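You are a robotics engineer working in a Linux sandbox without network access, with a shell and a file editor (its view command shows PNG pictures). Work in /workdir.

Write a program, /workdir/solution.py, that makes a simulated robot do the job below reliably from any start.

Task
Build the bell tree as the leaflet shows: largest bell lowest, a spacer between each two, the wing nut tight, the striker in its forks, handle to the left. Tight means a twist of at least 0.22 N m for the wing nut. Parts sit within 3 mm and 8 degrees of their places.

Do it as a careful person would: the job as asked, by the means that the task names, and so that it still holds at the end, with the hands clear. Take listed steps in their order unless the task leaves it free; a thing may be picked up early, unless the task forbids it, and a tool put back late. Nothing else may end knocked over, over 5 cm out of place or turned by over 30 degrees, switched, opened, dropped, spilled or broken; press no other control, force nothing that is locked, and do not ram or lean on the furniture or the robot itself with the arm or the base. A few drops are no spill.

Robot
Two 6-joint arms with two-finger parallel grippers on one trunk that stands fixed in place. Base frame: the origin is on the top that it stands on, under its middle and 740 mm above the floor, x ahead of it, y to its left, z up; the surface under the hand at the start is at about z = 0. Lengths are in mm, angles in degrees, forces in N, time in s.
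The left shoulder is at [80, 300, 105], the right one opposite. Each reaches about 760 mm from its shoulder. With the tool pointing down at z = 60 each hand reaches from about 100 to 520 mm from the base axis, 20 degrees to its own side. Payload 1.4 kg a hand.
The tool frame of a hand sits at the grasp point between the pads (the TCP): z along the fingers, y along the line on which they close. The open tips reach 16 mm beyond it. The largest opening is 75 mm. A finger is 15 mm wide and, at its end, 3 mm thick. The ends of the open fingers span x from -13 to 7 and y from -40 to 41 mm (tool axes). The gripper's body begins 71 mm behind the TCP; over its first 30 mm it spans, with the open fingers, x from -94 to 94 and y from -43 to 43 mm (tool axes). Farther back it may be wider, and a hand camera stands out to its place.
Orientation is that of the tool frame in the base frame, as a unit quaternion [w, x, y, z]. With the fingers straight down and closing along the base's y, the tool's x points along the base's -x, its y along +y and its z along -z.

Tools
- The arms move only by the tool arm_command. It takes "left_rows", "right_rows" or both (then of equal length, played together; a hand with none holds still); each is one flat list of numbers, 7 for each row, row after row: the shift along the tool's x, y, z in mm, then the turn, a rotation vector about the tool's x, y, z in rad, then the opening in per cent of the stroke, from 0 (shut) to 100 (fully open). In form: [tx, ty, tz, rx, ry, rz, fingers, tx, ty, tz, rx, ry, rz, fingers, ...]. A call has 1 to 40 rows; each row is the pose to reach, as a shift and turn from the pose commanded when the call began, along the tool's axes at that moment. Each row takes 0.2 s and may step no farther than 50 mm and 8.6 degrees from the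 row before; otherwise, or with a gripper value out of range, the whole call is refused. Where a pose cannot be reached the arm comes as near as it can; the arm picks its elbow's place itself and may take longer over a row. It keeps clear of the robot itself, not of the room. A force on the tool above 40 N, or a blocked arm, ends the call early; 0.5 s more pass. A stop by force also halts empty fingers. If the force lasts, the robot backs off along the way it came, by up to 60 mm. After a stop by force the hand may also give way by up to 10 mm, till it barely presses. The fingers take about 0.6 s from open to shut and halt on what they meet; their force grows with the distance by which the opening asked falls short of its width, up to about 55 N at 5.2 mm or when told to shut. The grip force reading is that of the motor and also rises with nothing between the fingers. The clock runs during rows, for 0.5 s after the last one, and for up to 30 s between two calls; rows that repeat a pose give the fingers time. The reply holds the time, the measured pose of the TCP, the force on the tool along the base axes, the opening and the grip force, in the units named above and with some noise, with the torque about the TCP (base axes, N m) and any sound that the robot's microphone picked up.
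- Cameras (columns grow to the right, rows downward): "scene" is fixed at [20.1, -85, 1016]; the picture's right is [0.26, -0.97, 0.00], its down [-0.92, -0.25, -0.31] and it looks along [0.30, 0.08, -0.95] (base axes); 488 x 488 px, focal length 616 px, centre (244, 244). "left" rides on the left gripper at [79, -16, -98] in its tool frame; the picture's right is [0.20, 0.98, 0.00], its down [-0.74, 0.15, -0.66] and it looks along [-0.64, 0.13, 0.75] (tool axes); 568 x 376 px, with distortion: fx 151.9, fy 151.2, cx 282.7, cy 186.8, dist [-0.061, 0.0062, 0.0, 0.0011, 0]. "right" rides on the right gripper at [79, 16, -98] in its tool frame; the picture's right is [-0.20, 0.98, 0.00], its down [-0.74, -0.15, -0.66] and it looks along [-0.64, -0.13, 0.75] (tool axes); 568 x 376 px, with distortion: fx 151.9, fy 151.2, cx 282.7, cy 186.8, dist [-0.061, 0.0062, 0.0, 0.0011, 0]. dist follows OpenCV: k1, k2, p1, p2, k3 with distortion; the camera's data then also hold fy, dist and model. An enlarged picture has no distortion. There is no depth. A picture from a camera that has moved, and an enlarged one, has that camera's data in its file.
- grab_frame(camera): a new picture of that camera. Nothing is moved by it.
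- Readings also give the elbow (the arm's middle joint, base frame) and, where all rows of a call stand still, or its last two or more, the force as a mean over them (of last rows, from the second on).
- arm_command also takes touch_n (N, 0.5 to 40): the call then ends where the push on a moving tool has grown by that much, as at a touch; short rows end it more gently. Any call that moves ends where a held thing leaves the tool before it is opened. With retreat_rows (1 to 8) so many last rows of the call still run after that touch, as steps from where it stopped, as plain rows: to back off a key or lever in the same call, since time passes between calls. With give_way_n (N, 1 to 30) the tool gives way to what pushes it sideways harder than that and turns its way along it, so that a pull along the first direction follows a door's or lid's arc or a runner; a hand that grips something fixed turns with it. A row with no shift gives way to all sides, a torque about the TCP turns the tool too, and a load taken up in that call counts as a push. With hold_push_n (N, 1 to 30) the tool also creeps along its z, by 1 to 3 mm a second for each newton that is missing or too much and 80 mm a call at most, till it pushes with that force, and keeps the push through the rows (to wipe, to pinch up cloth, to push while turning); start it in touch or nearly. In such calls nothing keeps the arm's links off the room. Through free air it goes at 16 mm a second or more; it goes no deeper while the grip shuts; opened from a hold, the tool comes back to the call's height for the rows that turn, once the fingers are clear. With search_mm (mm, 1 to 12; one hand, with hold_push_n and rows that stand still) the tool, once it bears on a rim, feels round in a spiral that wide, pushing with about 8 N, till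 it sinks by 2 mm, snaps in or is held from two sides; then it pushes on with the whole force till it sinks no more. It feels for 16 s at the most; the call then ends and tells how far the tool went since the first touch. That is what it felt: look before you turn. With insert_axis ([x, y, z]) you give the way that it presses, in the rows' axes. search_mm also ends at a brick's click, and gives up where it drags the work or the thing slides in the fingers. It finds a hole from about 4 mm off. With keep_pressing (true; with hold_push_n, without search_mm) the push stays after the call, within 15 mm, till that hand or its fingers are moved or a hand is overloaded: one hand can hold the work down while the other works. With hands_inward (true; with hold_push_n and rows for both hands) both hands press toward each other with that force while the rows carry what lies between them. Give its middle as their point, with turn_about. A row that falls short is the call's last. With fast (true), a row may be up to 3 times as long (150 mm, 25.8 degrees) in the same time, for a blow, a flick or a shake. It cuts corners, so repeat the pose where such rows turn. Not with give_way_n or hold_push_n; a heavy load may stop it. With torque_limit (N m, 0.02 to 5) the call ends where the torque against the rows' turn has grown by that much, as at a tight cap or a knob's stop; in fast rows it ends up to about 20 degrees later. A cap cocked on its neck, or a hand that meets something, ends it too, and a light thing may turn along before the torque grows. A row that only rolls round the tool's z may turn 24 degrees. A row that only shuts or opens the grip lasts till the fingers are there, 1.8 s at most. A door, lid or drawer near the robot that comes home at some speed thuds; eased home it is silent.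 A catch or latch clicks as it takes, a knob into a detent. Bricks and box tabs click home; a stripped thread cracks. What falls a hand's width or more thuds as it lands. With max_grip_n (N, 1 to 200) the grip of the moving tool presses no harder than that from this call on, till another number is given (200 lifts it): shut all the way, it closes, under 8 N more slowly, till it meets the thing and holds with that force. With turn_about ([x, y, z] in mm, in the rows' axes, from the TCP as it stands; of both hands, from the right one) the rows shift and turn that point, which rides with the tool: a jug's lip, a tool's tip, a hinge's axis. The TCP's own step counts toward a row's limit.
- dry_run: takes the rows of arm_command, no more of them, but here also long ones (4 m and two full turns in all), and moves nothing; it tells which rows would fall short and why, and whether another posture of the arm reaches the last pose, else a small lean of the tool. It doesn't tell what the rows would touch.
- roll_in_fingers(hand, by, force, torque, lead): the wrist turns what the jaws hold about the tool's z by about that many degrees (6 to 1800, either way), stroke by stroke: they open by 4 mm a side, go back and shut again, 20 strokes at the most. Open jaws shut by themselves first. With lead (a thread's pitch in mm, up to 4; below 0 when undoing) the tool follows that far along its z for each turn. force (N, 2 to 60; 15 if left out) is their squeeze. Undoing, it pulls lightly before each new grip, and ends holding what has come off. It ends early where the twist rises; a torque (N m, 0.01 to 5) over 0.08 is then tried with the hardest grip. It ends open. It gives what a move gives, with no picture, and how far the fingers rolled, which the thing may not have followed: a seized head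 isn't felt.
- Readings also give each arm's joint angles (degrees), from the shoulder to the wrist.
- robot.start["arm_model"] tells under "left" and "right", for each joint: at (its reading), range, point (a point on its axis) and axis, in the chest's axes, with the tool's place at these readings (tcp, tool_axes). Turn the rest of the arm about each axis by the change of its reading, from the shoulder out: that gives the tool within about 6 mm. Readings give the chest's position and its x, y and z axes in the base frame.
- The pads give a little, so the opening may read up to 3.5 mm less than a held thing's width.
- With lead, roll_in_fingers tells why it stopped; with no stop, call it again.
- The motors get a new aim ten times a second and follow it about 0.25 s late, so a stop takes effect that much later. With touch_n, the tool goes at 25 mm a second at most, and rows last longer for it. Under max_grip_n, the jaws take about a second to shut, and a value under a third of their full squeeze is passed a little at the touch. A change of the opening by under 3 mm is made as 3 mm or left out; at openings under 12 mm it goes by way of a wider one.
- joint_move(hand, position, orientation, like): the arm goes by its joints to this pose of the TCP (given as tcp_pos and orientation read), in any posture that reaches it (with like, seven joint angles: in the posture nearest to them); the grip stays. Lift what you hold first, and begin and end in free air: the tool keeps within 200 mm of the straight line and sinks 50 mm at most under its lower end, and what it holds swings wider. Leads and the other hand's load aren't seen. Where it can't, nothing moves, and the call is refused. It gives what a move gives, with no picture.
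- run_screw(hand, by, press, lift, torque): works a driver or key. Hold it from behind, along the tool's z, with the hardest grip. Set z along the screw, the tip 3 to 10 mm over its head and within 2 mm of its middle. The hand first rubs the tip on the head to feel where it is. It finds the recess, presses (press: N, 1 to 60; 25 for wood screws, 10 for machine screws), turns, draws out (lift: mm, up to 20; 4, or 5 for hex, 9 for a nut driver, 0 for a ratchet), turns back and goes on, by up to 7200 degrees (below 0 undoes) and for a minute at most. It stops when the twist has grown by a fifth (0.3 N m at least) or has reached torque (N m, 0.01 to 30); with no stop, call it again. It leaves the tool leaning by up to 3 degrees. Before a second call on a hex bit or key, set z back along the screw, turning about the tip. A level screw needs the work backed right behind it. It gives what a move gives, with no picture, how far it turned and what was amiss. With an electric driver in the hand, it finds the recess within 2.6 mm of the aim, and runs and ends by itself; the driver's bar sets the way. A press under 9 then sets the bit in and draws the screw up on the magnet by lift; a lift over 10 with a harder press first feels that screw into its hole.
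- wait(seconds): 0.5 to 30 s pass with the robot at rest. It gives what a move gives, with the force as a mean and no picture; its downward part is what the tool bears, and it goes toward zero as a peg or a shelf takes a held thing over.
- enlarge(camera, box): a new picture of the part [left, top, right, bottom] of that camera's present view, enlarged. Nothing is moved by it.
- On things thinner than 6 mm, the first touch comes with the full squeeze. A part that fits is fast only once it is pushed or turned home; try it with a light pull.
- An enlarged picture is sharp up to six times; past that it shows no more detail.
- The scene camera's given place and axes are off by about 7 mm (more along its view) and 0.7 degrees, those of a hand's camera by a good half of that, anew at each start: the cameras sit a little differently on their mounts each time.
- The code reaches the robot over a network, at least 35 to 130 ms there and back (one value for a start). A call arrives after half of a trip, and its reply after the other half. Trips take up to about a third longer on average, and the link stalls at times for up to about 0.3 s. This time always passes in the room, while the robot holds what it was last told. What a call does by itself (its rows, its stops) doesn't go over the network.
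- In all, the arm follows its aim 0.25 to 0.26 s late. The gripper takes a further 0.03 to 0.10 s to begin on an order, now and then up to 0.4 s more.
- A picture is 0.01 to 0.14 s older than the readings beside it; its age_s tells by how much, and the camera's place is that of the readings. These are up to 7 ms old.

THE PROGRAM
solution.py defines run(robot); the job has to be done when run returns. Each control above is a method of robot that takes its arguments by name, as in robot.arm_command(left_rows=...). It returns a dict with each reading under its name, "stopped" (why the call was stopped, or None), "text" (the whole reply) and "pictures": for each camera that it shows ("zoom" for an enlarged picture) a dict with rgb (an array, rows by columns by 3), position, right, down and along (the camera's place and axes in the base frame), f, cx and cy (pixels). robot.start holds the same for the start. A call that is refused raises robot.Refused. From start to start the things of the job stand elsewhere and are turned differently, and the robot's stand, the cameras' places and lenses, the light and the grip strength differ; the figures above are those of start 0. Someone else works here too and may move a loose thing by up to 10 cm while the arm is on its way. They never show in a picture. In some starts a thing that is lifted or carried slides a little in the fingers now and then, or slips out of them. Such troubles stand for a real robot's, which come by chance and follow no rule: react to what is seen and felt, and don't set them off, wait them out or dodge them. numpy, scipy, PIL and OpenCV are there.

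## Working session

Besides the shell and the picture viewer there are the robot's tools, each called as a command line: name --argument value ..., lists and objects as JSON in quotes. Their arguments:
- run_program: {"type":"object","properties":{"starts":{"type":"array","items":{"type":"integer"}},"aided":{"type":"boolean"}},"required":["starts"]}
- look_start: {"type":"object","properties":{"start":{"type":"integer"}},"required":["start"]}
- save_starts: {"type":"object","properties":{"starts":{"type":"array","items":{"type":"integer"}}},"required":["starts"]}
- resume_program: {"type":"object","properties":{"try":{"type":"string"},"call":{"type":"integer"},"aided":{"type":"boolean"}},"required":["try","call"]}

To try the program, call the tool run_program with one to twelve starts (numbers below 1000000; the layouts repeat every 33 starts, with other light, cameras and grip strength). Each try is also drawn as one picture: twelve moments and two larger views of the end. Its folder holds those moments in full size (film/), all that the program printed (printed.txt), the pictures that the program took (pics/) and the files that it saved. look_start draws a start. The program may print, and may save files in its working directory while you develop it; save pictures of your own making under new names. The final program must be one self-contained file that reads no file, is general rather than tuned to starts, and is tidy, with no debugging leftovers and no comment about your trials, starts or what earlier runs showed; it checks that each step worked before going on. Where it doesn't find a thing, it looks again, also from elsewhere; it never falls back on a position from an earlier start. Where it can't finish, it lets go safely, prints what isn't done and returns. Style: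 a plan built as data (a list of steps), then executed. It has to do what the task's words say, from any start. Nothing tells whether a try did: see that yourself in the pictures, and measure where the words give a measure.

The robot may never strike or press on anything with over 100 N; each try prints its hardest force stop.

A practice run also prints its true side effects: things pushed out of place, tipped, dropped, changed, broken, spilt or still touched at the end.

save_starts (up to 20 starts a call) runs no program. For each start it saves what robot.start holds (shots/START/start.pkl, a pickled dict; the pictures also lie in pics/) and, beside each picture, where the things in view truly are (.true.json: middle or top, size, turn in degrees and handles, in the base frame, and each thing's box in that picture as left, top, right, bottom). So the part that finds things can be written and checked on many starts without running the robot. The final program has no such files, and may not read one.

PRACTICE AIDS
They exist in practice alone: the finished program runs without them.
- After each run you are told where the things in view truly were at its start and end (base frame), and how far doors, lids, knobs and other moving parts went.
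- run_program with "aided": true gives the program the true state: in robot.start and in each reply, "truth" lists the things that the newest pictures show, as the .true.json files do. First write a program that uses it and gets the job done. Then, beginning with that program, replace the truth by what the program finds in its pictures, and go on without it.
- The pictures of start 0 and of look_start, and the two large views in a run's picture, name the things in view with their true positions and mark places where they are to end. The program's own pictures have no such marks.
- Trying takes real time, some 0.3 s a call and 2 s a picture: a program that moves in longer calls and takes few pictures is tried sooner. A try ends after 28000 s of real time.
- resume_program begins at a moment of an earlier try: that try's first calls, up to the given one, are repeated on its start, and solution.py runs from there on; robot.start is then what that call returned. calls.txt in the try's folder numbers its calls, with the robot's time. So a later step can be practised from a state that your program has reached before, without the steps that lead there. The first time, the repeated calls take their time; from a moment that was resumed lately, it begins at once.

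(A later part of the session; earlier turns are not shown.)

```bash
cd /workdir; cat src/d_vision.py src/e_arm.py
```

```text
# ---------------------------------------------------------------- pictures

MIXES = {'gold': (0.5, 0.5, -1.0), 'red': (1.0, -1.0, 0.0)}


class View:
    """A picture without distortion and the pose of its camera."""

    def __init__(self, picture, pose=None):
        self.rgb = np.asarray(picture['rgb'], np.float32)
        self.pose = pose or camera_pose(picture)
        self.f = float(picture['f'])
        self.centre = np.array([picture['cx'], picture['cy']], float) - 0.5
        self.shape = self.rgb.shape[:2]
        self.hidden = np.zeros(self.shape, np.uint8)
        self.maps = {}

    def depth(self, points):
        return (np.asarray(points, float) - self.pose.p) @ self.pose.R[:, 2]

    def project(self, points):
        v = (np.asarray(points, float) - self.pose.p) @ self.pose.R
        return v[..., :2] / np.maximum(v[..., 2:], 5.0) * self.f + self.centre

    def rays(self, pixels):
        v = (np.asarray(pixels, float) - self.centre) / self.f
        return unit(np.concatenate([v, np.ones_like(v[..., :1])], -1) @ self.pose.R.T)

    def within(self, pixels, border=2):
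        pixels = np.asarray(pixels)
        return ((pixels >= border) & (pixels <= np.array(self.shape[::-1]) - 1 - border)).all(-1)

    def outline(self, points):
        pixels = np.clip(self.project(points), -2e4, 2e4).astype(np.float32)
        return cv2.convexHull(pixels)[:, 0]

    def mask(self, points):
        mask = np.zeros(self.shape, np.uint8)
        if self.depth(points).max() > 5:
            cv2.fillConvexPoly(mask, np.round(self.outline(points) * 8).astype(np.int32), 1, shift=3)
        return mask

    def hide(self, points, margin=2):
        """Leave out of all fits what a convex body covers."""
        disc = cv2.getStructuringElement(cv2.MORPH_ELLIPSE, (2 * margin + 1,) * 2)
        self.hidden |= cv2.dilate(self.mask(points), disc)

    def shown(self, pixels):
        u = np.clip(np.round(pixels).astype(int), 0, np.array(self.shape[::-1]) - 1)
        return self.within(pixels) & (self.hidden[u[..., 1], u[..., 0]] == 0)

    def edge_map(self, edge):
        """A picture that falls by about 1 across an outline of that kind, from inside to outside."""
        if edge not in self.maps:
            if edge in MIXES:
                level = cv2.blur(self.rgb.mean(2), (61, 61)) + 30
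                image = self.rgb @ np.float32(MIXES[edge]) / level * 1.5
            elif edge == 'any':
                image = np.sqrt(self.rgb + 10) * 0.35
            else:
                image = np.log(self.rgb.mean(2) + 25) * (1.4 if edge == 'bright' else -1.4)
            self.maps[edge] = cv2.GaussianBlur(image, (0, 0), 0.7)
        return self.maps[edge]

    def slopes(self, edge, blur):
        if (edge, blur) not in self.maps:
            image = cv2.GaussianBlur(self.edge_map(edge), (0, 0), blur) * blur * 0.3
            self.maps[edge, blur] = cv2.Sobel(image, -1, 1, 0), cv2.Sobel(image, -1, 0, 1)
        return self.maps[edge, blur]


def camera_pose(picture):
    axes = np.column_stack([picture['right'], picture['down'], picture['along']])
    return Pose(picture['position'], Rotation.from_matrix(axes).as_matrix())


def sample(image, pixels):
    pixels = np.asarray(pixels, np.float32)
    return cv2.remap(image, pixels[..., 0], pixels[..., 1], cv2.INTER_LINEAR, borderMode=cv2.BORDER_REPLICATE)


def inside_by(hull, pixels):
    """How far pixels lie inside a convex outline."""
    along = np.roll(hull, -1, 0) - hull
    keep = np.linalg.norm(along, axis=1) > 1e-3
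    inward = unit(along[keep])[:, ::-1] * [-1, 1]
    return (pixels @ inward.T - (hull[keep] * inward).sum(1)).min(1, initial=1e6)


def trace(view, pieces, pose, spacing=5.0):
    """Points along the visible outline of each piece: (piece, points in the part's frame, pixels, normals)."""
    outlines = []
    for piece in pieces:
        world = pose(piece.points)
        if view.depth(world).min() > 10:
            pixels = view.project(world)
            order = cv2.convexHull(pixels.astype(np.float32), returnPoints=False)[:, 0]
            if len(order) > 2:
                outlines.append((piece, order, pixels[order], view.depth(world[order])))
    traced = []
    for piece, order, hull, depth in outlines:
        if not piece.edge:
            continue
        along = np.roll(hull, -1, 0) - hull
        length = np.linalg.norm(along, axis=1) + 1e-9
        ends = np.cumsum(length)
        count = int(np.clip(ends[-1] / spacing, 12, 400))
        at = (np.arange(count) + 0.5) * ends[-1] / count
        i = np.searchsorted(ends, at)
        j = (i + 1) % len(order)
        share = 1 - (ends[i] - at) / length[i]
        pixels = hull[i] + along[i] * share[:, None]
        share = (share * depth[i] / (share * depth[i] + (1 - share) * depth[j]))[:, None]
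        points = piece.points[order[i]] * (1 - share) + piece.points[order[j]] * share
        normals = unit(along[i])[:, ::-1] * [1, -1]
        keep = view.shown(pixels)
        for other, _, cover, _ in outlines:
            if other is not piece and other.layer >= piece.layer:
                keep &= inside_by(cover, pixels) < -1.5
        if keep.any():
            traced.append((piece, points[keep], pixels[keep], normals[keep]))
    return traced


def edge_offsets(view, edge, pixels, normals, reach):
    """How far along each normal the edge lies, and how strong it is."""
    steps = np.arange(-reach - 1, reach + 1.01, 0.5)
    lines = pixels[:, None] + steps[None, :, None] * normals[:, None]
    across = normals[:, None, ::-1] * [1, -1]
    image = view.edge_map(edge)
    profile = sum(sample(image, lines + across * k) for k in (-1.5, 0, 1.5)) / 3
    fall = profile[:, :-2] - profile[:, 2:]
    fall = np.linalg.norm(fall, axis=2) if edge == 'any' else fall
    steps = steps[1:-1]
    peak = (fall[:, 1:-1] >= fall[:, :-2]) & (fall[:, 1:-1] > fall[:, 2:])
    merit = peak * np.sqrt(np.maximum(fall[:, 1:-1], 0)) * np.exp(-0.7 * (steps[1:-1] / reach) ** 2)
    i, k = np.arange(len(pixels)), merit.argmax(1) + 1
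    a, b, c = fall[i, k - 1], fall[i, k], fall[i, k + 1]
    offsets = steps[k] + np.clip(0.25 * (a - c) / np.minimum(a - 2 * b + c, -1e-6), -0.3, 0.3)
    return offsets, np.where(merit.max(1) > 0, b, 0.0)


class Fit:
    """A part's pose as fitted to pictures, with the share of its outline that was found."""

    def __init__(self, pose, support, count, shares):
        self.pose, self.support, self.count, self.shares = pose, support, count, shares


def fit_outline(views, pieces, start, slack, prior=None, anchor=(0, 0, 0), reaches=(10, 6, 4, 2.5, 2, 2)):
    """Move a part until its outline lies on the edges in the pictures.

    slack: how far the anchor (x, y, z) and the turn (about x, y, z) may be from the prior pose.
    """
    prior, pose, firm = prior or start, start, 1 / np.asarray(slack, float) ** 2
    shares = {}
    for reach in reaches:
        pivot, rows, misses, weights, shares = pose(anchor), [], [], [], {}
        for view in views:
            for piece, points, pixels, normals in trace(view, pieces, pose):
                offsets, strength = edge_offsets(view, piece.edge, pixels, normals, reach)
                world = pose(points)
                local = (world - view.pose.p) @ view.pose.R
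                slope = np.c_[normals, -(normals * local[:, :2]).sum(1) / local[:, 2]] * view.f / local[:, 2:]
                slope = slope @ view.pose.R.T
                rows.append(np.c_[slope, np.radians(np.cross(world - pivot, slope))])
                misses.append(offsets)
                weights.append(np.clip((strength - 0.02) / 0.06, 0, 1) * piece.weight)
                shares.setdefault(piece, []).extend((strength > 0.03) & (np.abs(offsets) < 1.2))
        if not rows:
            break
        rows, misses, weights = np.vstack(rows), np.concatenate(misses), np.concatenate(weights)
        away = np.r_[pivot - prior(anchor), turn_of(pose.R @ prior.R.T)]
        step = np.zeros(6)
        for scale in (1.0, 0.5, 0.3, 0.25):
            w = weights / (1 + ((misses - rows @ step) / (scale * reach)) ** 2) ** 2 / (0.45 * reach) ** 2
            normal = rows.T @ (rows * w[:, None]) + np.diag(firm)
            step = np.linalg.solve(normal, rows.T @ (w * misses) - firm * away)
        pose = pose.turned(turn(step[3:]), pivot).shifted(step[:3])
    found = np.concatenate([[]] + list(shares.values()))
    return Fit(pose, found.mean() if len(found) else 0.0, int(found.sum()),
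               {piece: float(np.mean(hits)) for piece, hits in shares.items()})


def slide_outline(view, pieces, pose, reach):
    """Swing a part about the camera, by up to reach pixels, to where its outline meets the most edge."""
    reach = int(np.clip(reach, 6, 110))
    step = 2 + reach // 30
    blur = step + 0.5
    shifts = block(range(-reach, reach + 1, step), range(-reach, reach + 1, step), [0])[:, :2]
    merit, middle = np.zeros(len(shifts)), []
    for piece, _, pixels, normals in trace(view, pieces, pose, spacing=8.0):
        at = shifts[:, None] + pixels
        du, dv = (np.atleast_3d(sample(image, at)) for image in view.slopes(piece.edge, blur))
        rise, cross = (du * n[:, :1] + dv * n[:, 1:] for n in (normals, normals[:, ::-1] * [1, -1]))
        fall = np.linalg.norm(rise, axis=2) if piece.edge == 'any' else -rise[..., 0]
        merit += (np.clip(fall - np.linalg.norm(cross, axis=2), 0, 0.5) * view.shown(at)).sum(1) * piece.weight
        middle.append(pixels)
    if not middle:
        return pose
    middle = np.vstack(middle).mean(0)
    best = shifts[np.argmax(merit * (1 - 0.15 * (shifts ** 2).sum(1) / reach ** 2))]
    return pose.turned(swing(view.rays(middle), view.rays(middle + best)), view.pose.p)


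# ---------------------------------------------------------------- one arm: readings, moves and its camera

STROKE = 75.0
PLAY = np.array([0.4, 0.8, 0.9, 0.8, 0.6, 0.65])
ERROR_SIZES = np.array([2, 2, 2, 3, 3, 3, 20, 20, 20, 1, 1, 2, 1.5, 2.5])


class Trouble(Exception):
    """A step did not come off."""


def numbers(values):
    return [float(v) for v in np.ravel(values)]


def true_pose(hand, q, errors):
    """Where the fingers are at some readings, given the errors of the joints, the arm's foot and the gripper."""
    return Pose(errors[6:9], turn([*errors[9:11], 0])) @ tool_pose(hand, q + errors[:6]) @ Pose(errors[11:])


def pose_gap(a, b):
    """One length for how far two poses are apart, a degree counting as a millimetre."""
    return size(np.r_[a(TIP) - b(TIP), turn_of(a.R @ b.R.T)])


class Friction:
    """How far each joint rests from its command: a sag, and a play against the way it last moved."""

    def __init__(self):
        self.state = np.c_[np.zeros(6), PLAY]
        self.spread = np.tile(np.diag([0.3, 0.15]) ** 2, (6, 1, 1))

    def lag(self, way):
        return self.state[:, 0] - way * self.state[:, 1]

    def doubt(self, sag):
        self.spread[:, 0, 0] += sag ** 2

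    def learn(self, lag, way, moved):
        self.spread += np.diag([0.08, 0.02]) ** 2
        surprise = np.clip(lag - self.lag(way), -1.0, 1.0)
        for joint in np.flatnonzero(moved):
            h = np.array([1.0, -way[joint]])
            gain = self.spread[joint] @ h / (h @ self.spread[joint] @ h + 0.16 ** 2)
            self.state[joint] += gain * surprise[joint]
            self.spread[joint] -= np.outer(gain, h @ self.spread[joint])
        self.state[:, 1] = np.clip(self.state[:, 1], 0.3 * PLAY, 2 * PLAY)


class Arm:
    def __init__(self, robot, hand):
        self.robot, self.hand = robot, hand
        self.errors = np.zeros(len(ERROR_SIZES))
        self.friction = Friction()
        self.way = np.zeros(6)
        self.sent = None
        self.part = self.held = None
        self.calibrated = False
        self.read(robot.start)
        self.asked_opening = STROKE
        self.lens = robot.start['pictures'][hand]
        self.mount = Pose([79.0, -16.0 * SIDE[hand], -97.7], self.reading.R.T @ camera_pose(self.lens).R)

    def read(self, reply):
        self.reply = reply
        w, x, y, z = reply[self.hand + '_orientation']
        self.reading = Pose(reply[self.hand + '_tcp_pos'], Rotation.from_quat([x, y, z, w]).as_matrix())
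        coarse, fine = np.delete(reply[self.hand + '_joint angles'], 2), joints_for(self.hand, self.reading)
        self.q = fine if fine is not None and np.abs(fine - coarse).max() < 1.5 else coarse
        self.opening = reply[self.hand + '_opening']

    @property
    def pose(self):
        return self.place(self.q)

    def place(self, q):
        return true_pose(self.hand, q, self.errors)

    def solve(self, pose):
        """The readings at which the fingers have this pose, or None."""
        foot = Pose(self.errors[6:9], turn([*self.errors[9:11], 0]))
        q = joints_for(self.hand, foot.inverse() @ pose @ Pose(-self.errors[11:]))
        return None if q is None else q - self.errors[:6]

    def line(self, start, end, step=10.0):
        """The joint path of a straight move, or None where it leaves the arm's reach."""
        count = int(np.ceil(max(size(end.p - start.p) / step, size(turn_of(end.R @ start.R.T)) / 6, 1)))
        path = [self.solve(start.towards(end, k / count)) for k in range(1, count + 1)]
        return path if min(map(joint_room, path)) > 0.5 else None

    def rows(self, commands):
        back = tool_pose(self.hand, self.sent).inverse()
        steps = [back @ tool_pose(self.hand, q) for q in commands]
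        fingers = np.clip(self.asked_opening / STROKE * 100, 0, 100)
        return numbers([[*step.p, *np.radians(turn_of(step.R)), fingers] for step in steps])

    def take_over(self):
        """Command the place where the arm stands, so that the rows have a known start."""
        self.sent, self.way = np.clip(self.q, JOINT_LOW, JOINT_HIGH), np.zeros(6)
        pose = tool_pose(self.hand, self.sent)
        x, y, z, w = Rotation.from_matrix(pose.R).as_quat()
        self.read(self.robot.joint_move(hand=self.hand, position=numbers(pose.p), orientation=numbers([w, x, y, z]),
                                        like=numbers(np.insert(self.sent, 2, 0))))

    def send(self, commands, pace=45.0, hold=1, **options):
        """Play joint commands as rows of at most pace mm."""
        if self.sent is None:
            self.take_over()
        rows = [self.sent]
        for q in commands:
            q = np.clip(q, JOINT_LOW - 1.5, JOINT_HIGH + 1.5)
            a, b = tool_pose(self.hand, rows[-1]), tool_pose(self.hand, q)
            change = q - rows[-1]
            need = max(size(a.p - b.p) / pace, size(turn_of(a.R @ b.R.T)) / 7.5, np.abs(change).max() / 8, 1)
            count = int(np.ceil(need * (1.15 if need > 2 else 1)))
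            rows += [rows[-1] + change * k / count for k in range(1, count + 1)]
        rows = rows[1:] + rows[-1:] * hold
        while rows:
            start = tool_pose(self.hand, self.sent).R
            count = 1
            while count < min(40, len(rows)) and size(turn_of(tool_pose(self.hand, rows[count]).R @ start.T)) < 165:
                count += 1
            self.read(self.robot.arm_command(**{self.hand + '_rows': self.rows(rows[:count])}, **options))
            self.sent, rows = rows[count - 1], rows[count:]
            if self.reply['stopped']:
                self.sent = None
                return False
        return True

    def follow(self, path, pace=45.0, hold=1, free=True, **options):
        """Go through joint readings; each command leads its joint by what the friction holds it back."""
        if self.sent is None:
            self.take_over()
        begin, turning, commands = self.q, self.q.copy(), [self.sent]
        for q in path:
            moves = (np.abs(q - turning) > 0.12) | ((q - turning) * self.way > 0)
            way = np.where(moves, np.sign(q - turning), self.way)
            lag = self.friction.lag(way)
            if len(commands) == 1:
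                commands.append(np.where(way != self.way, begin - self.friction.lag(0.8 * way), self.sent))
            turning, self.way = np.where(moves, q, turning), way
            commands.append(np.where(moves, q - lag, commands[-1]))
        done = self.send(commands[1:], pace, hold, **options)
        if done and free:
            self.friction.doubt(np.abs(self.q - begin).max() / 200)
            self.friction.learn(self.q - self.sent, self.way, (self.q - begin) * self.way > 0.4)
        return done

    def settle(self, goal, within=1.2, tries=6):
        """Nudge the joints till the fingers are at a pose; tells how far they are still off."""
        aim_q = self.solve(goal)
        for _ in range(tries if joint_room(aim_q) > -1 else 0):
            gap = pose_gap(self.pose, goal)
            if gap < within or self.sent is None:
                break
            miss = aim_q - self.q
            effect = np.array([pose_gap(self.place(self.q + step), self.pose) for step in np.diag(miss)])
            moves = effect > 0.3 * min(gap, 2 * within)
            way = np.where(moves, np.sign(miss), self.way)
            slack = self.friction.lag(way) - (self.q - self.sent)
            change = np.where(way != self.way, 0.8 * miss - 0.8 * slack, miss + 0.04 * way)
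            self.way, begin = way, self.q
            if self.send([self.sent + np.clip(change, -3, 3) * moves], hold=1):
                self.friction.learn(self.q - self.sent, way, (self.q - begin) * way > 0.2)
        return pose_gap(self.pose, goal)

    def go(self, goal, pace=30.0, within=None, **options):
        """Move the fingers along a straight line."""
        path = self.line(self.pose, goal, min(pace, 20.0))
        if path is None:
            raise Trouble(f'the {self.hand} arm cannot go straight on')
        done = self.follow(path, max(pace, 20.0), **options)
        if done and within:
            self.settle(goal, within)
        return done

    def grip(self, opening, **options):
        if self.sent is None:
            self.take_over()
        self.asked_opening = opening
        self.send([self.sent], hold=2, **options)
        return self.opening

    def rest(self, seconds=0.5):
        self.read(self.robot.wait(seconds=seconds))

    def camera(self):
        return self.pose @ self.mount

    def look(self, points, margin=1.15):
        """An enlarged picture that takes in some points."""
        local = self.camera().inverse()(np.atleast_2d(points))
        flat = np.clip(local[:, :2] / np.maximum(local[:, 2:], 10.0), -2.2, 2.2)
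        r2 = np.minimum((flat ** 2).sum(1, keepdims=True), 5.0)
        k1, k2 = self.lens['dist'][:2]
        pixels = flat * (1 + k1 * r2 + k2 * r2 ** 2) * self.lens['f'] + [self.lens['cx'], self.lens['cy']]
        return self.picture(box_around(pixels, self.lens['rgb'].shape, margin))

    def picture(self, box=None):
        box = box or [0, 0, *self.lens['rgb'].shape[1::-1]]
        return View(self.robot.enlarge(camera=self.hand, box=box)['pictures']['zoom'], self.camera())

    def sight(self, opening):
        """A test for which points, given in the tool's frame, the camera shows past the gripper."""
        view = View({'rgb': np.zeros((200, 300, 3)), 'f': 95, 'cx': 150, 'cy': 100}, self.mount)
        for body in gripper_bodies(opening):
            view.hide(body, 3)
        return lambda points: view.shown(view.project(points)) & (view.depth(points) > 40)

    def find_fingertips(self):
        """Set the camera's place on the hand right by where it sees the open fingertips."""
        pieces = finger_tips(self.opening)
        view = self.look(self.pose([(0, y, z) for y in (-50, 50) for z in (22, -8)]))
        view.pose = self.mount
        fits = []
        for nearer in (0, 8, -8):
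            start = slide_outline(view, pieces, Pose(-nearer * self.mount.R[:, 2]), 40)
            fits.append(fit_outline([view], pieces, start, [9, 9, 9, 0.02, 0.02, 0.02], reaches=(12, 8, 5, 3, 2, 2)))
        best = max(fits, key=lambda fit: fit.count)
        if best.support > 0.8:
            self.mount = self.mount.shifted(-best.pose.p)
        return best.support > 0.8


def box_around(pixels, shape, margin):
    """A box with the picture's proportions, enlarged six times at most."""
    whole = np.array(shape[1::-1], float)
    low, high = np.clip(pixels.min(0), 0, whole), np.clip(pixels.max(0), 0, whole)
    half = whole / 2 * np.clip(((high - low) / whole).max() * margin, 1 / 6, 1)
    middle = np.clip((low + high) / 2, half, whole - half)
    return [int(round(v)) for v in np.r_[middle - half, middle + half]]
```

```bash
cd /workdir; cat src/f_plan.py src/g_things.py src/h_find.py
```

```text
# ---------------------------------------------------------------- keeping clear

def solid(pose, middle, half=(0, 0), height=(0, 0), radius=0.0):
    """An upright prism over a rectangle whose corners are rounded by a radius."""
    return np.r_[pose(np.r_[middle, 0])[:2], np.mean(height), cos(pose.yaw), sin(pose.yaw), half,
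                 np.ptp(height) / 2, radius]


def gaps_to(solids, points):
    """The distance of each point to each solid."""
    d = points[..., None, :] - solids[:, :3]
    c, s = solids[:, 3], solids[:, 4]
    u = np.maximum(np.abs(d[..., 0] * c + d[..., 1] * s) - solids[:, 5], 0)
    v = np.maximum(np.abs(d[..., 1] * c - d[..., 0] * s) - solids[:, 6], 0)
    side, top = np.hypot(u, v) - solids[:, 8], np.abs(d[..., 2]) - solids[:, 7]
    return np.hypot(np.maximum(side, 0), np.maximum(top, 0)) + np.minimum(np.maximum(side, top), 0)


def robot_solids():
    origin = Pose()
    solids = [solid(origin, (0, 0), height=(0, 1100), radius=32), solid(origin, (0, 0), height=(0, 60), radius=58)]
    for hand in SIDE:
        foot = arm_base(hand)[:2]
        solids += [solid(origin, foot, (40, 104), (0, 42)), solid(origin, foot, height=(0, 145), radius=52)]
    return solids


ROBOT_SOLIDS = robot_solids()
LOOSE_HEIGHT = 36.0
FENCE_MARGIN = 120.0
FINGER_BALLS = np.array([(2.5, 2, 13.5, 2.5), (-4, 2, 13.5, 2.5), (1, 3, 4, 4), (-12, 3, 4, 4), (-1, 4, -8, 6),
                         (-21, 4, -8, 6), (-5, 9, -27, 10), (-33, 9, -27, 10), (-9, 14, -54, 15), (-42, 14, -54, 15),
                         (-74, 14, -62, 15)])
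BODY_BALLS = np.array([(x, y, -88, 19) for x in (-12, -44, -76) for y in (-46, -15, 15, 46)] +
                      [(-44, 0, -122, 36), (-44, 0, -162, 38)])


def hand_balls(arm, opening):
    """Balls (x, y, z, radius) in the tool's frame that cover the gripper and its camera."""
    fingers = FINGER_BALLS + [0, opening / 2, 0, 0]
    eye = np.array([79.0, -16.0 * SIDE[arm.hand], -98.0])
    stalk = [(*(eye + ([-10, 0, -125] - eye) * share), 8) for share in (0.3, 0.5, 0.7)]
    return np.vstack([fingers, fingers * [1, -1, 1, 1], BODY_BALLS, [(*eye, 19)], stalk])


def link_balls(arm, q):
    shoulder, elbow, wrist, middle = arm_chain(arm.hand, q + arm.errors[:6])[0]
    upper = [(*(shoulder + (elbow - shoulder) * share), 42) for share in (0.4, 0.6, 0.8, 1)]
    fore = [(*(elbow + (wrist - elbow) * share), 50) for share in (0.2, 0.4, 0.6, 0.8)]
    return np.array([*upper, *fore, (*wrist, 40), (*middle, 40)])


def carried(pose, balls):
    return np.c_[pose(balls[:, :3]), balls[:, 3]]


def ball_gap(a, b):
    return (np.linalg.norm(a[:, None, :3] - b[:, :3], axis=2) - a[:, 3:] - b[:, 3]).min()


class Space:
    """The room that an arm has, with its fingers at some opening and with what it holds.

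    The hand keeps near the fence round the things of the job, since walls may stand beyond the table.
    """

    def __init__(self, arm, other, solids, fence, opening, load):
        self.arm, self.solids, self.fence = arm, np.array(solids + ROBOT_SOLIDS), fence
        self.hand = np.vstack([hand_balls(arm, opening), np.reshape(load, (-1, 4))])
        self.load_count = len(load)
        self.other = np.vstack([link_balls(other, other.q), carried(other.pose, hand_balls(other, other.opening))])
        self.other[:, 3] += 12

    def room(self, q, floor=LOOSE_HEIGHT):
        """The least gap between the arm at these readings and anything else.

        The gap to the floor is left out for the fingers and their load where that floor is the table itself.
        """
        if joint_room(q) < 0.5:
            return -99.0
        links, hand = link_balls(self.arm, q), carried(self.arm.place(q), self.hand)
        balls = np.vstack([hand, links[1:]])
        low = balls if floor else hand[2 * len(FINGER_BALLS):len(hand) - self.load_count]
        outer = np.vstack([hand, links[-2:]])
        return min((gaps_to(self.solids, balls[:, :3]) - balls[:, 3:]).min(), ball_gap(balls, self.other),
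                   ball_gap(hand, links[:3]), (low[:, 2] - low[:, 3]).min() - floor,
                   (inside_by(self.fence, outer[:, :2]) + FENCE_MARGIN - outer[:, 3]).min())

    def room_at(self, pose, spare=4.0):
        """The gap at a working pose; it counts only if the joints have some degrees to spare there."""
        q = self.arm.solve(pose)
        return self.room(q, 0) if joint_room(q) > spare else -99.0

    def passable(self, a, b, need):
        count = int(np.ceil(joint_distance(a, b) / 20)) + 1
        shares = sorted(np.arange(1, count) / count, key=lambda share: abs(share - 0.5))
        return all(self.room(q) > need(q) for q in (a + (b - a) * share for share in shares))

    def route(self, goal, margin=22.0):
        """Joint readings that lead to a goal in the clear, by way of poses drawn at random where need be."""
        ends = [(self.arm.place(q).p, self.room(q)) for q in (self.arm.q, goal)]

        def need(q):
            p = self.arm.place(q).p
            return min(margin, *(room - 3 + 0.25 * size(p - end) for end, room in ends))

        nodes, blocked, clear = [self.arm.q, goal], set(), set()
        random = np.random.RandomState(0)
        for _ in range(5):
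            cost = np.array([[joint_distance(a, b) + 80 for a in nodes] for b in nodes])
            while True:
                for i, j in blocked:
                    cost[i, j] = cost[j, i] = 0
                before = dijkstra(cost, indices=0, return_predecessors=True)[1]
                if before[1] < 0:
                    break
                path = [1]
                while path[0]:
                    path.insert(0, before[path[0]])
                for hop in sorted(set(zip(path, path[1:])) - clear):
                    if not self.passable(nodes[hop[0]], nodes[hop[1]], need):
                        blocked.add(hop)
                        break
                    clear.add(hop)
                else:
                    return [nodes[i] for i in path[1:]]
            drawn = (self.detour(nodes[0], goal, random) for _ in range(400))
            nodes += itertools.islice((q for q in drawn if joint_room(q) > 3 and self.room(q) > need(q)), 20)
        return None

    def detour(self, a, b, random):
        pose = self.arm.place(a + (b - a) * np.clip(random.uniform(-0.3, 1.3), 0, 1))
        outward = unit((pose.p - arm_base(self.arm.hand)) * [1, 1, 0])
        shift = Z * random.uniform(10, 220) + outward * random.uniform(-130, 70) + random.normal(0, 20, 3)
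        level = pose.towards(Pose(pose.p, aim(bearing(outward), 35)), random.uniform(0, 1))
        return self.arm.solve(level.shifted(shift))


def joint_distance(a, b):
    return size((a - b) * [8, 7, 7, 4, 3, 2])


# ---------------------------------------------------------------- the things of the job

class Part:
    """A loose part. Its frame has z along its bore; seat and top are where it bears and is borne on in the stack."""

    def __init__(self, kind, pose, width=0):
        self.kind, self.pose, self.width = kind, pose, width
        if kind == 'bell':
            self.shape, self.top = bell_shape(width), bell_height(width)
            self.seat, self.neck = self.top - BELL_BORE_LENGTH, self.top - BOSS_HEIGHT
        elif kind == 'spacer':
            self.shape, self.seat, self.neck, self.top = spacer_shape(), 0.0, 0.0, SPACER_HEIGHT
        elif kind == 'nut':
            self.shape, self.seat, self.neck, self.top = nut_shape(), 0.0, 1.0, HUB_HEIGHT
        else:
            self.shape, self.seat, self.neck, self.top = striker_shape(), 0.0, 0.0, 0.0
        self.points = np.vstack([piece.points for piece in self.shape])

    def __str__(self):
        return f'{self.width} mm bell' if self.kind == 'bell' else self.kind

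    @property
    def middle(self):
        return (self.points.min(0) + self.points.max(0)) / 2

    @property
    def upright(self):
        return self.pose.tilt < 45

    def at(self, pose):
        moved = copy.copy(self)
        moved.pose = pose
        return moved

    def resting(self, spot, R):
        """The part with these axes and its middle over a spot of the table."""
        return self.at(Pose([*(spot[:2] - (R @ self.middle)[:2]), -(self.points @ R[2]).min()], R))

    def restings(self, spot, along=None):
        """The ways in which the part may lie at a spot; a striker lies along a direction, if that is known."""
        if self.kind == 'striker':
            axes = [rot_z(yaw) for yaw in (range(0, 360, 30) if along is None else (along, along + 180))]
        elif self.kind == 'nut':
            axes = [rot_z(yaw) for yaw in range(0, 180, 30)] + [rot_z(yaw) @ rot_x(90) for yaw in range(0, 360, 30)]
        else:
            axes = [np.eye(3)] + [rot_z(yaw) @ rot_x(90) for yaw in range(0, 180, 30) if self.kind == 'spacer']
        return [self.resting(spot, R) for R in axes]

    def solids(self):
        if self.kind == 'bell' and self.pose.tilt < 10:
            foot, r = self.pose.p[2], self.width / 2
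            rings = ((r, 0.45 * self.neck), (0.85 * r, 0.75 * self.neck), (0.6 * r, self.neck - 1), (BOSS_RADIUS, self.top))
            return [solid(self.pose, (0, 0), height=(foot, foot + top), radius=radius) for radius, top in rings]
        world = self.pose(self.points)
        middle, sides, yaw = cv2.minAreaRect(np.float32(world[:, :2]))
        return [solid(Pose([*middle, 0], rot_z(yaw)), (0, 0), np.array(sides) / 2, (world[:, 2].min(), world[:, 2].max()))]

    def balls(self):
        """Balls in its own frame that cover it."""
        if self.kind == 'bell':
            ring = lathe([(self.width / 2 - 9, 8)], 12)
            return np.vstack([np.c_[ring, np.full(len(ring), 10.0)], [(0, 0, self.top - 10, 14)]])
        if self.kind == 'striker':
            return np.array([(x, 0, 0, 9 if x < -40 or x > 75 else 5) for x in np.linspace(-81, 81, 15)])
        return np.array([(0, 0, self.top / 2, 10.5)] + [(x, 0, 15, 7) for x in (-15, 15) if self.kind == 'nut'])


class Stand:
    def __init__(self, pose):
        self.pose, self.stack = pose, []

    def level(self, count=None):
        """The height on which the next part will bear, or the one after so many."""
        return SLEEVE_TOP + sum(part.top - part.seat for part in self.stack[:count])

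    def place_for(self, part, count=None):
        """A part's pose in the stand's frame as the next in the stack, or after so many."""
        return Pose(ROD + Z * (self.level(count) - part.seat))

    def shape(self):
        pieces = stand_shape(self.level())
        for count, part in enumerate(self.stack):
            place = self.place_for(part, count)
            pieces += [Piece(place(piece.points), piece.edge, 3 + count, 0.3 * piece.weight)
                       for piece in part.shape if piece.layer == 0]
        return pieces

    def solids(self, rod=True):
        rod_at = ROD[:2]
        solids = [solid(self.pose, (0, 0), PLATE[:2], (0, PLATE[2])),
                  *(solid(self.pose, (x, FORK_Y), (4, 9), (0, FORK_TOP)) for x in (-FORK_X, FORK_X)),
                  solid(self.pose, rod_at, height=(0, self.level()), radius=BOSS_RADIUS)]
        for count, part in enumerate(self.stack):
            part.pose = self.pose @ self.place_for(part, count)
            solids += part.solids() if part.kind == 'bell' else []
        return solids + [solid(self.pose, rod_at, height=(0, ROD_TOP), radius=4)] * rod


LEAFLET_SLOPE = 0.57
LEAFLET_CORNERS = np.vstack([block((-210, 210), (0, 193), [0]), block((-210, 210), [151], [265])])


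def leaflet_solids(pose):
    """The leaflet's easel as steps; its frame lies under the middle of its front edge, with y to the back."""
    fronts = np.arange(0, 265, 53) * LEAFLET_SLOPE
    return [solid(pose, (0, (front + 200) / 2), (220, (200 - front) / 2), (0, front / LEAFLET_SLOPE + 56))
            for front in fronts]


# ---------------------------------------------------------------- finding things in a wide picture

def hide_robot(view, arms):
    ball = unit(block(*[(-1, 0, 1)] * 3))
    bodies = [lathe([(55, 0), (55, 60)], 12), lathe([(30, 0), (30, 400)], 8)]
    for arm in arms:
        foot = arm_base(arm.hand)
        joints = [foot, *arm_chain(arm.hand, arm.q + arm.errors[:6])[0]]
        bodies += [block((-42, 42), (-102, 102), (-70, -62)) + foot, lathe([(48, -70), (48, 0)], 12, foot)]
        bodies += [np.vstack([a + 42 * ball, b + 42 * ball]) for a, b in zip(joints, joints[1:])]
        bodies += [arm.pose(body) for body in gripper_bodies(arm.opening)]
    for body in bodies:
        if view.depth(body).min() > -40:
            view.hide(body)
    return view


def surfaces(view):
    """Which pixels show the table, which something golden or red, and which stand out from what is around them."""
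    rgb = cv2.GaussianBlur(view.rgb, (0, 0), 0.7) + 8
    logs = np.log(rgb)
    blue, green, light = logs[..., 2] - logs[..., 0], logs[..., 1] - logs[..., 0], np.log(rgb.mean(2))
    rays = view.rays(np.stack(np.meshgrid(*map(np.arange, view.shape[::-1])), -1))
    below = (rays[..., 2] < np.percentile(rays[..., 2], 40)) & (view.hidden == 0)
    bluest = below & (blue >= np.percentile(blue[below], 60))
    local = light - cv2.medianBlur(np.uint8(light * 45), 25) / 45
    blue, green, light = (image - np.median(image[bluest]) for image in (blue, green, light))
    red = (green < -0.55) & (green < 0.62 * blue)
    return {'table': (blue > -0.2) & (light > -1.1), 'red': red, 'gold': (blue < -1.0) & ~red,
            'pale': light > -0.3, 'speck': np.abs(local) > 0.17}


def search(probes, xs, ys, yaws):
    """The pose on the table at which groups of points meet the most evidence, and its score.

    A probe is (points, weight, [(view, evidence)]); evidence runs from -1 to 1.
    """
    def scores(places, yaw):
        total = 0
        for points, weight, pictures in probes:
            world = np.float32(places[:, None] + points @ rot_z(yaw).T)
            found = sum(sample(evidence, view.project(world)) for view, evidence in pictures)
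            total = total + weight * np.clip(found, -1, 1).mean(1)
        return total

    for _ in range(2):
        places = block(xs, ys, [0])
        table = np.array([scores(places, yaw) for yaw in yaws])
        i, j = np.unravel_index(table.argmax(), table.shape)
        pose = Pose(places[j], rot_z(yaws[i]))
        xs, ys, yaws = (best + (values[1] - values[0]) * np.linspace(-1.2, 1.2, 9)
                        for best, values in zip((*pose.p[:2], pose.yaw), (xs, ys, yaws)))
    return pose, table.max()


def evidence(view, values):
    """A blurred picture of evidence, which is 0 where the view shows nothing."""
    image = cv2.GaussianBlur(np.float32(values), (0, 0), 1.5) * (view.hidden == 0)
    image[[0, -1]] = image[:, [0, -1]] = 0
    return view, image


def guess_stand(view):
    """The stand's pose, but for half a turn, or None."""
    seen = surfaces(view)
    plate = [evidence(view, np.where(seen['table'], -1, np.where(seen['gold'] | seen['red'], 0, 1 - 0.5 * seen['pale'])))]
    xs, ys = np.linspace(-70, 70, 4), np.linspace(-54, 54, 4)
    around = np.vstack([block(xs, (-88, 88), [5]), block((-105, 105), ys, [5])])
    x, y = view.pose.p[:2]
    pose, score = search([(block(xs, ys, [10]), 1, plate), (around, -1, plate)],
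                         np.arange(70, x + 480, 15), np.arange(y - 480, y + 480, 15), np.arange(0, 180, 12))
    return pose if score > 1.2 else None


def guess_leaflet(views):
    """The leaflet's pose, by its print and by the free table before and beside it, or None."""
    printed, table = [], []
    for view in views:
        seen = surfaces(view)
        specks = cv2.blur(np.float32(seen['speck'] & ~seen['table'] & (view.hidden == 0)), (15, 15))
        paper = cv2.blur(np.float32(seen['pale'] & ~seen['table']), (15, 15)) > 0.4
        printed.append(evidence(view, np.where(seen['table'], -1, np.where(paper & (specks > 0.03), 1, -0.2))))
        table.append(evidence(view, np.where(seen['table'], 1, -1)))
    xs = np.linspace(-190, 190, 7)
    face = block(xs, [0], np.linspace(30, 235, 4))
    ends = block((-240, 240), [0], (0, 30, 90, 150, 210))
    face[:, 1], ends[:, 1] = LEAFLET_SLOPE * face[:, 2], LEAFLET_SLOPE * ends[:, 2]
    pose, score = search([(face, 1.5, printed), (ends, -0.7, printed), (block(xs, [-18], [0]), 0.5, table),
                          (block(xs, [12], [8]), -0.5, table)],
                         np.arange(250, 750, 25), np.arange(-400, 450, 25), np.arange(-150, -9, 10))
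    return pose if score > 1.2 else None


def blobs(mask):
    """The middle, length, width and direction of each patch of a map, in cells."""
    for contour in cv2.findContours(np.uint8(mask), cv2.RETR_EXTERNAL, cv2.CHAIN_APPROX_SIMPLE)[0]:
        middle, (a, b), angle = cv2.minAreaRect(contour)
        yield np.array(middle), max(a, b) + 1, min(a, b) + 1, angle + 90 * (b > a)


def guess_parts(view, kind):
    """For each patch that may be a part of some kind, the ways in which it may lie there."""
    seen, cell = surfaces(view), 2.0
    corner = view.pose.p[:2] - 560
    plane = np.stack(np.meshgrid(*[np.arange(0, 1120, cell)] * 2), -1) + corner
    points = np.dstack([plane, np.full(plane.shape[:2], 7.0)])
    pixels = view.project(points)
    known = view.shown(pixels) & (view.depth(points) > 30) & (plane[..., 0] > 30)
    known &= np.linalg.norm(plane - view.pose.p[:2], axis=2) < min(560, 2.2 * view.pose.p[2])
    wanted = {'bell': seen['gold'], 'spacer': seen['red'], 'striker': ~seen['table'], 'nut': ~seen['table'] | seen['speck']}
    mask = np.uint8((sample(np.float32(wanted[kind]), pixels) > 0.4) & known)
    mask = cv2.morphologyEx(mask, cv2.MORPH_CLOSE, np.ones((5, 5)))
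    table = np.float32(sample(np.float32(seen['table']), pixels) > 0.5) * known

    def free_around(middle, radius):
        return sample(table, lathe([(radius / cell, 0)], 24)[None, :, :2] + middle).mean()

    guesses = []
    if kind == 'bell':
        outlines = cv2.findContours(mask, cv2.RETR_EXTERNAL, cv2.CHAIN_APPROX_SIMPLE)[0]
        room = cv2.distanceTransform(cv2.drawContours(mask, outlines, -1, 1, -1), cv2.DIST_L2, 5) * cell
        for _ in range(12):
            _, radius, _, middle = cv2.minMaxLoc(room)
            cv2.circle(room, middle, int((radius + 15) / cell), 0, -1)
            if 18 < radius < 60 and free_around(np.array(middle), radius + 14) > 0.15:
                widths = sorted(BELL_WIDTHS, key=lambda width: abs(width - 2 * radius - 4))[:3]
                guesses.append([Part(kind, Pose([*(corner + np.array(middle) * cell), 0]), width) for width in widths])
        return guesses
    (shortest, longest), widest = {'spacer': ((12, 42), 30), 'nut': ((14, 75), 50), 'striker': ((135, 220), 45)}[kind]
    for middle, length, width, angle in sorted(blobs(mask), key=lambda blob: -blob[1] * blob[2]):
        if shortest < length * cell < longest and 6 < width * cell < widest:
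            if kind == 'spacer' or free_around(middle, length * cell / 2 + 10) > 0.4:
                guesses.append(Part(kind, Pose()).restings(corner + middle * cell, angle))
    return guesses
```

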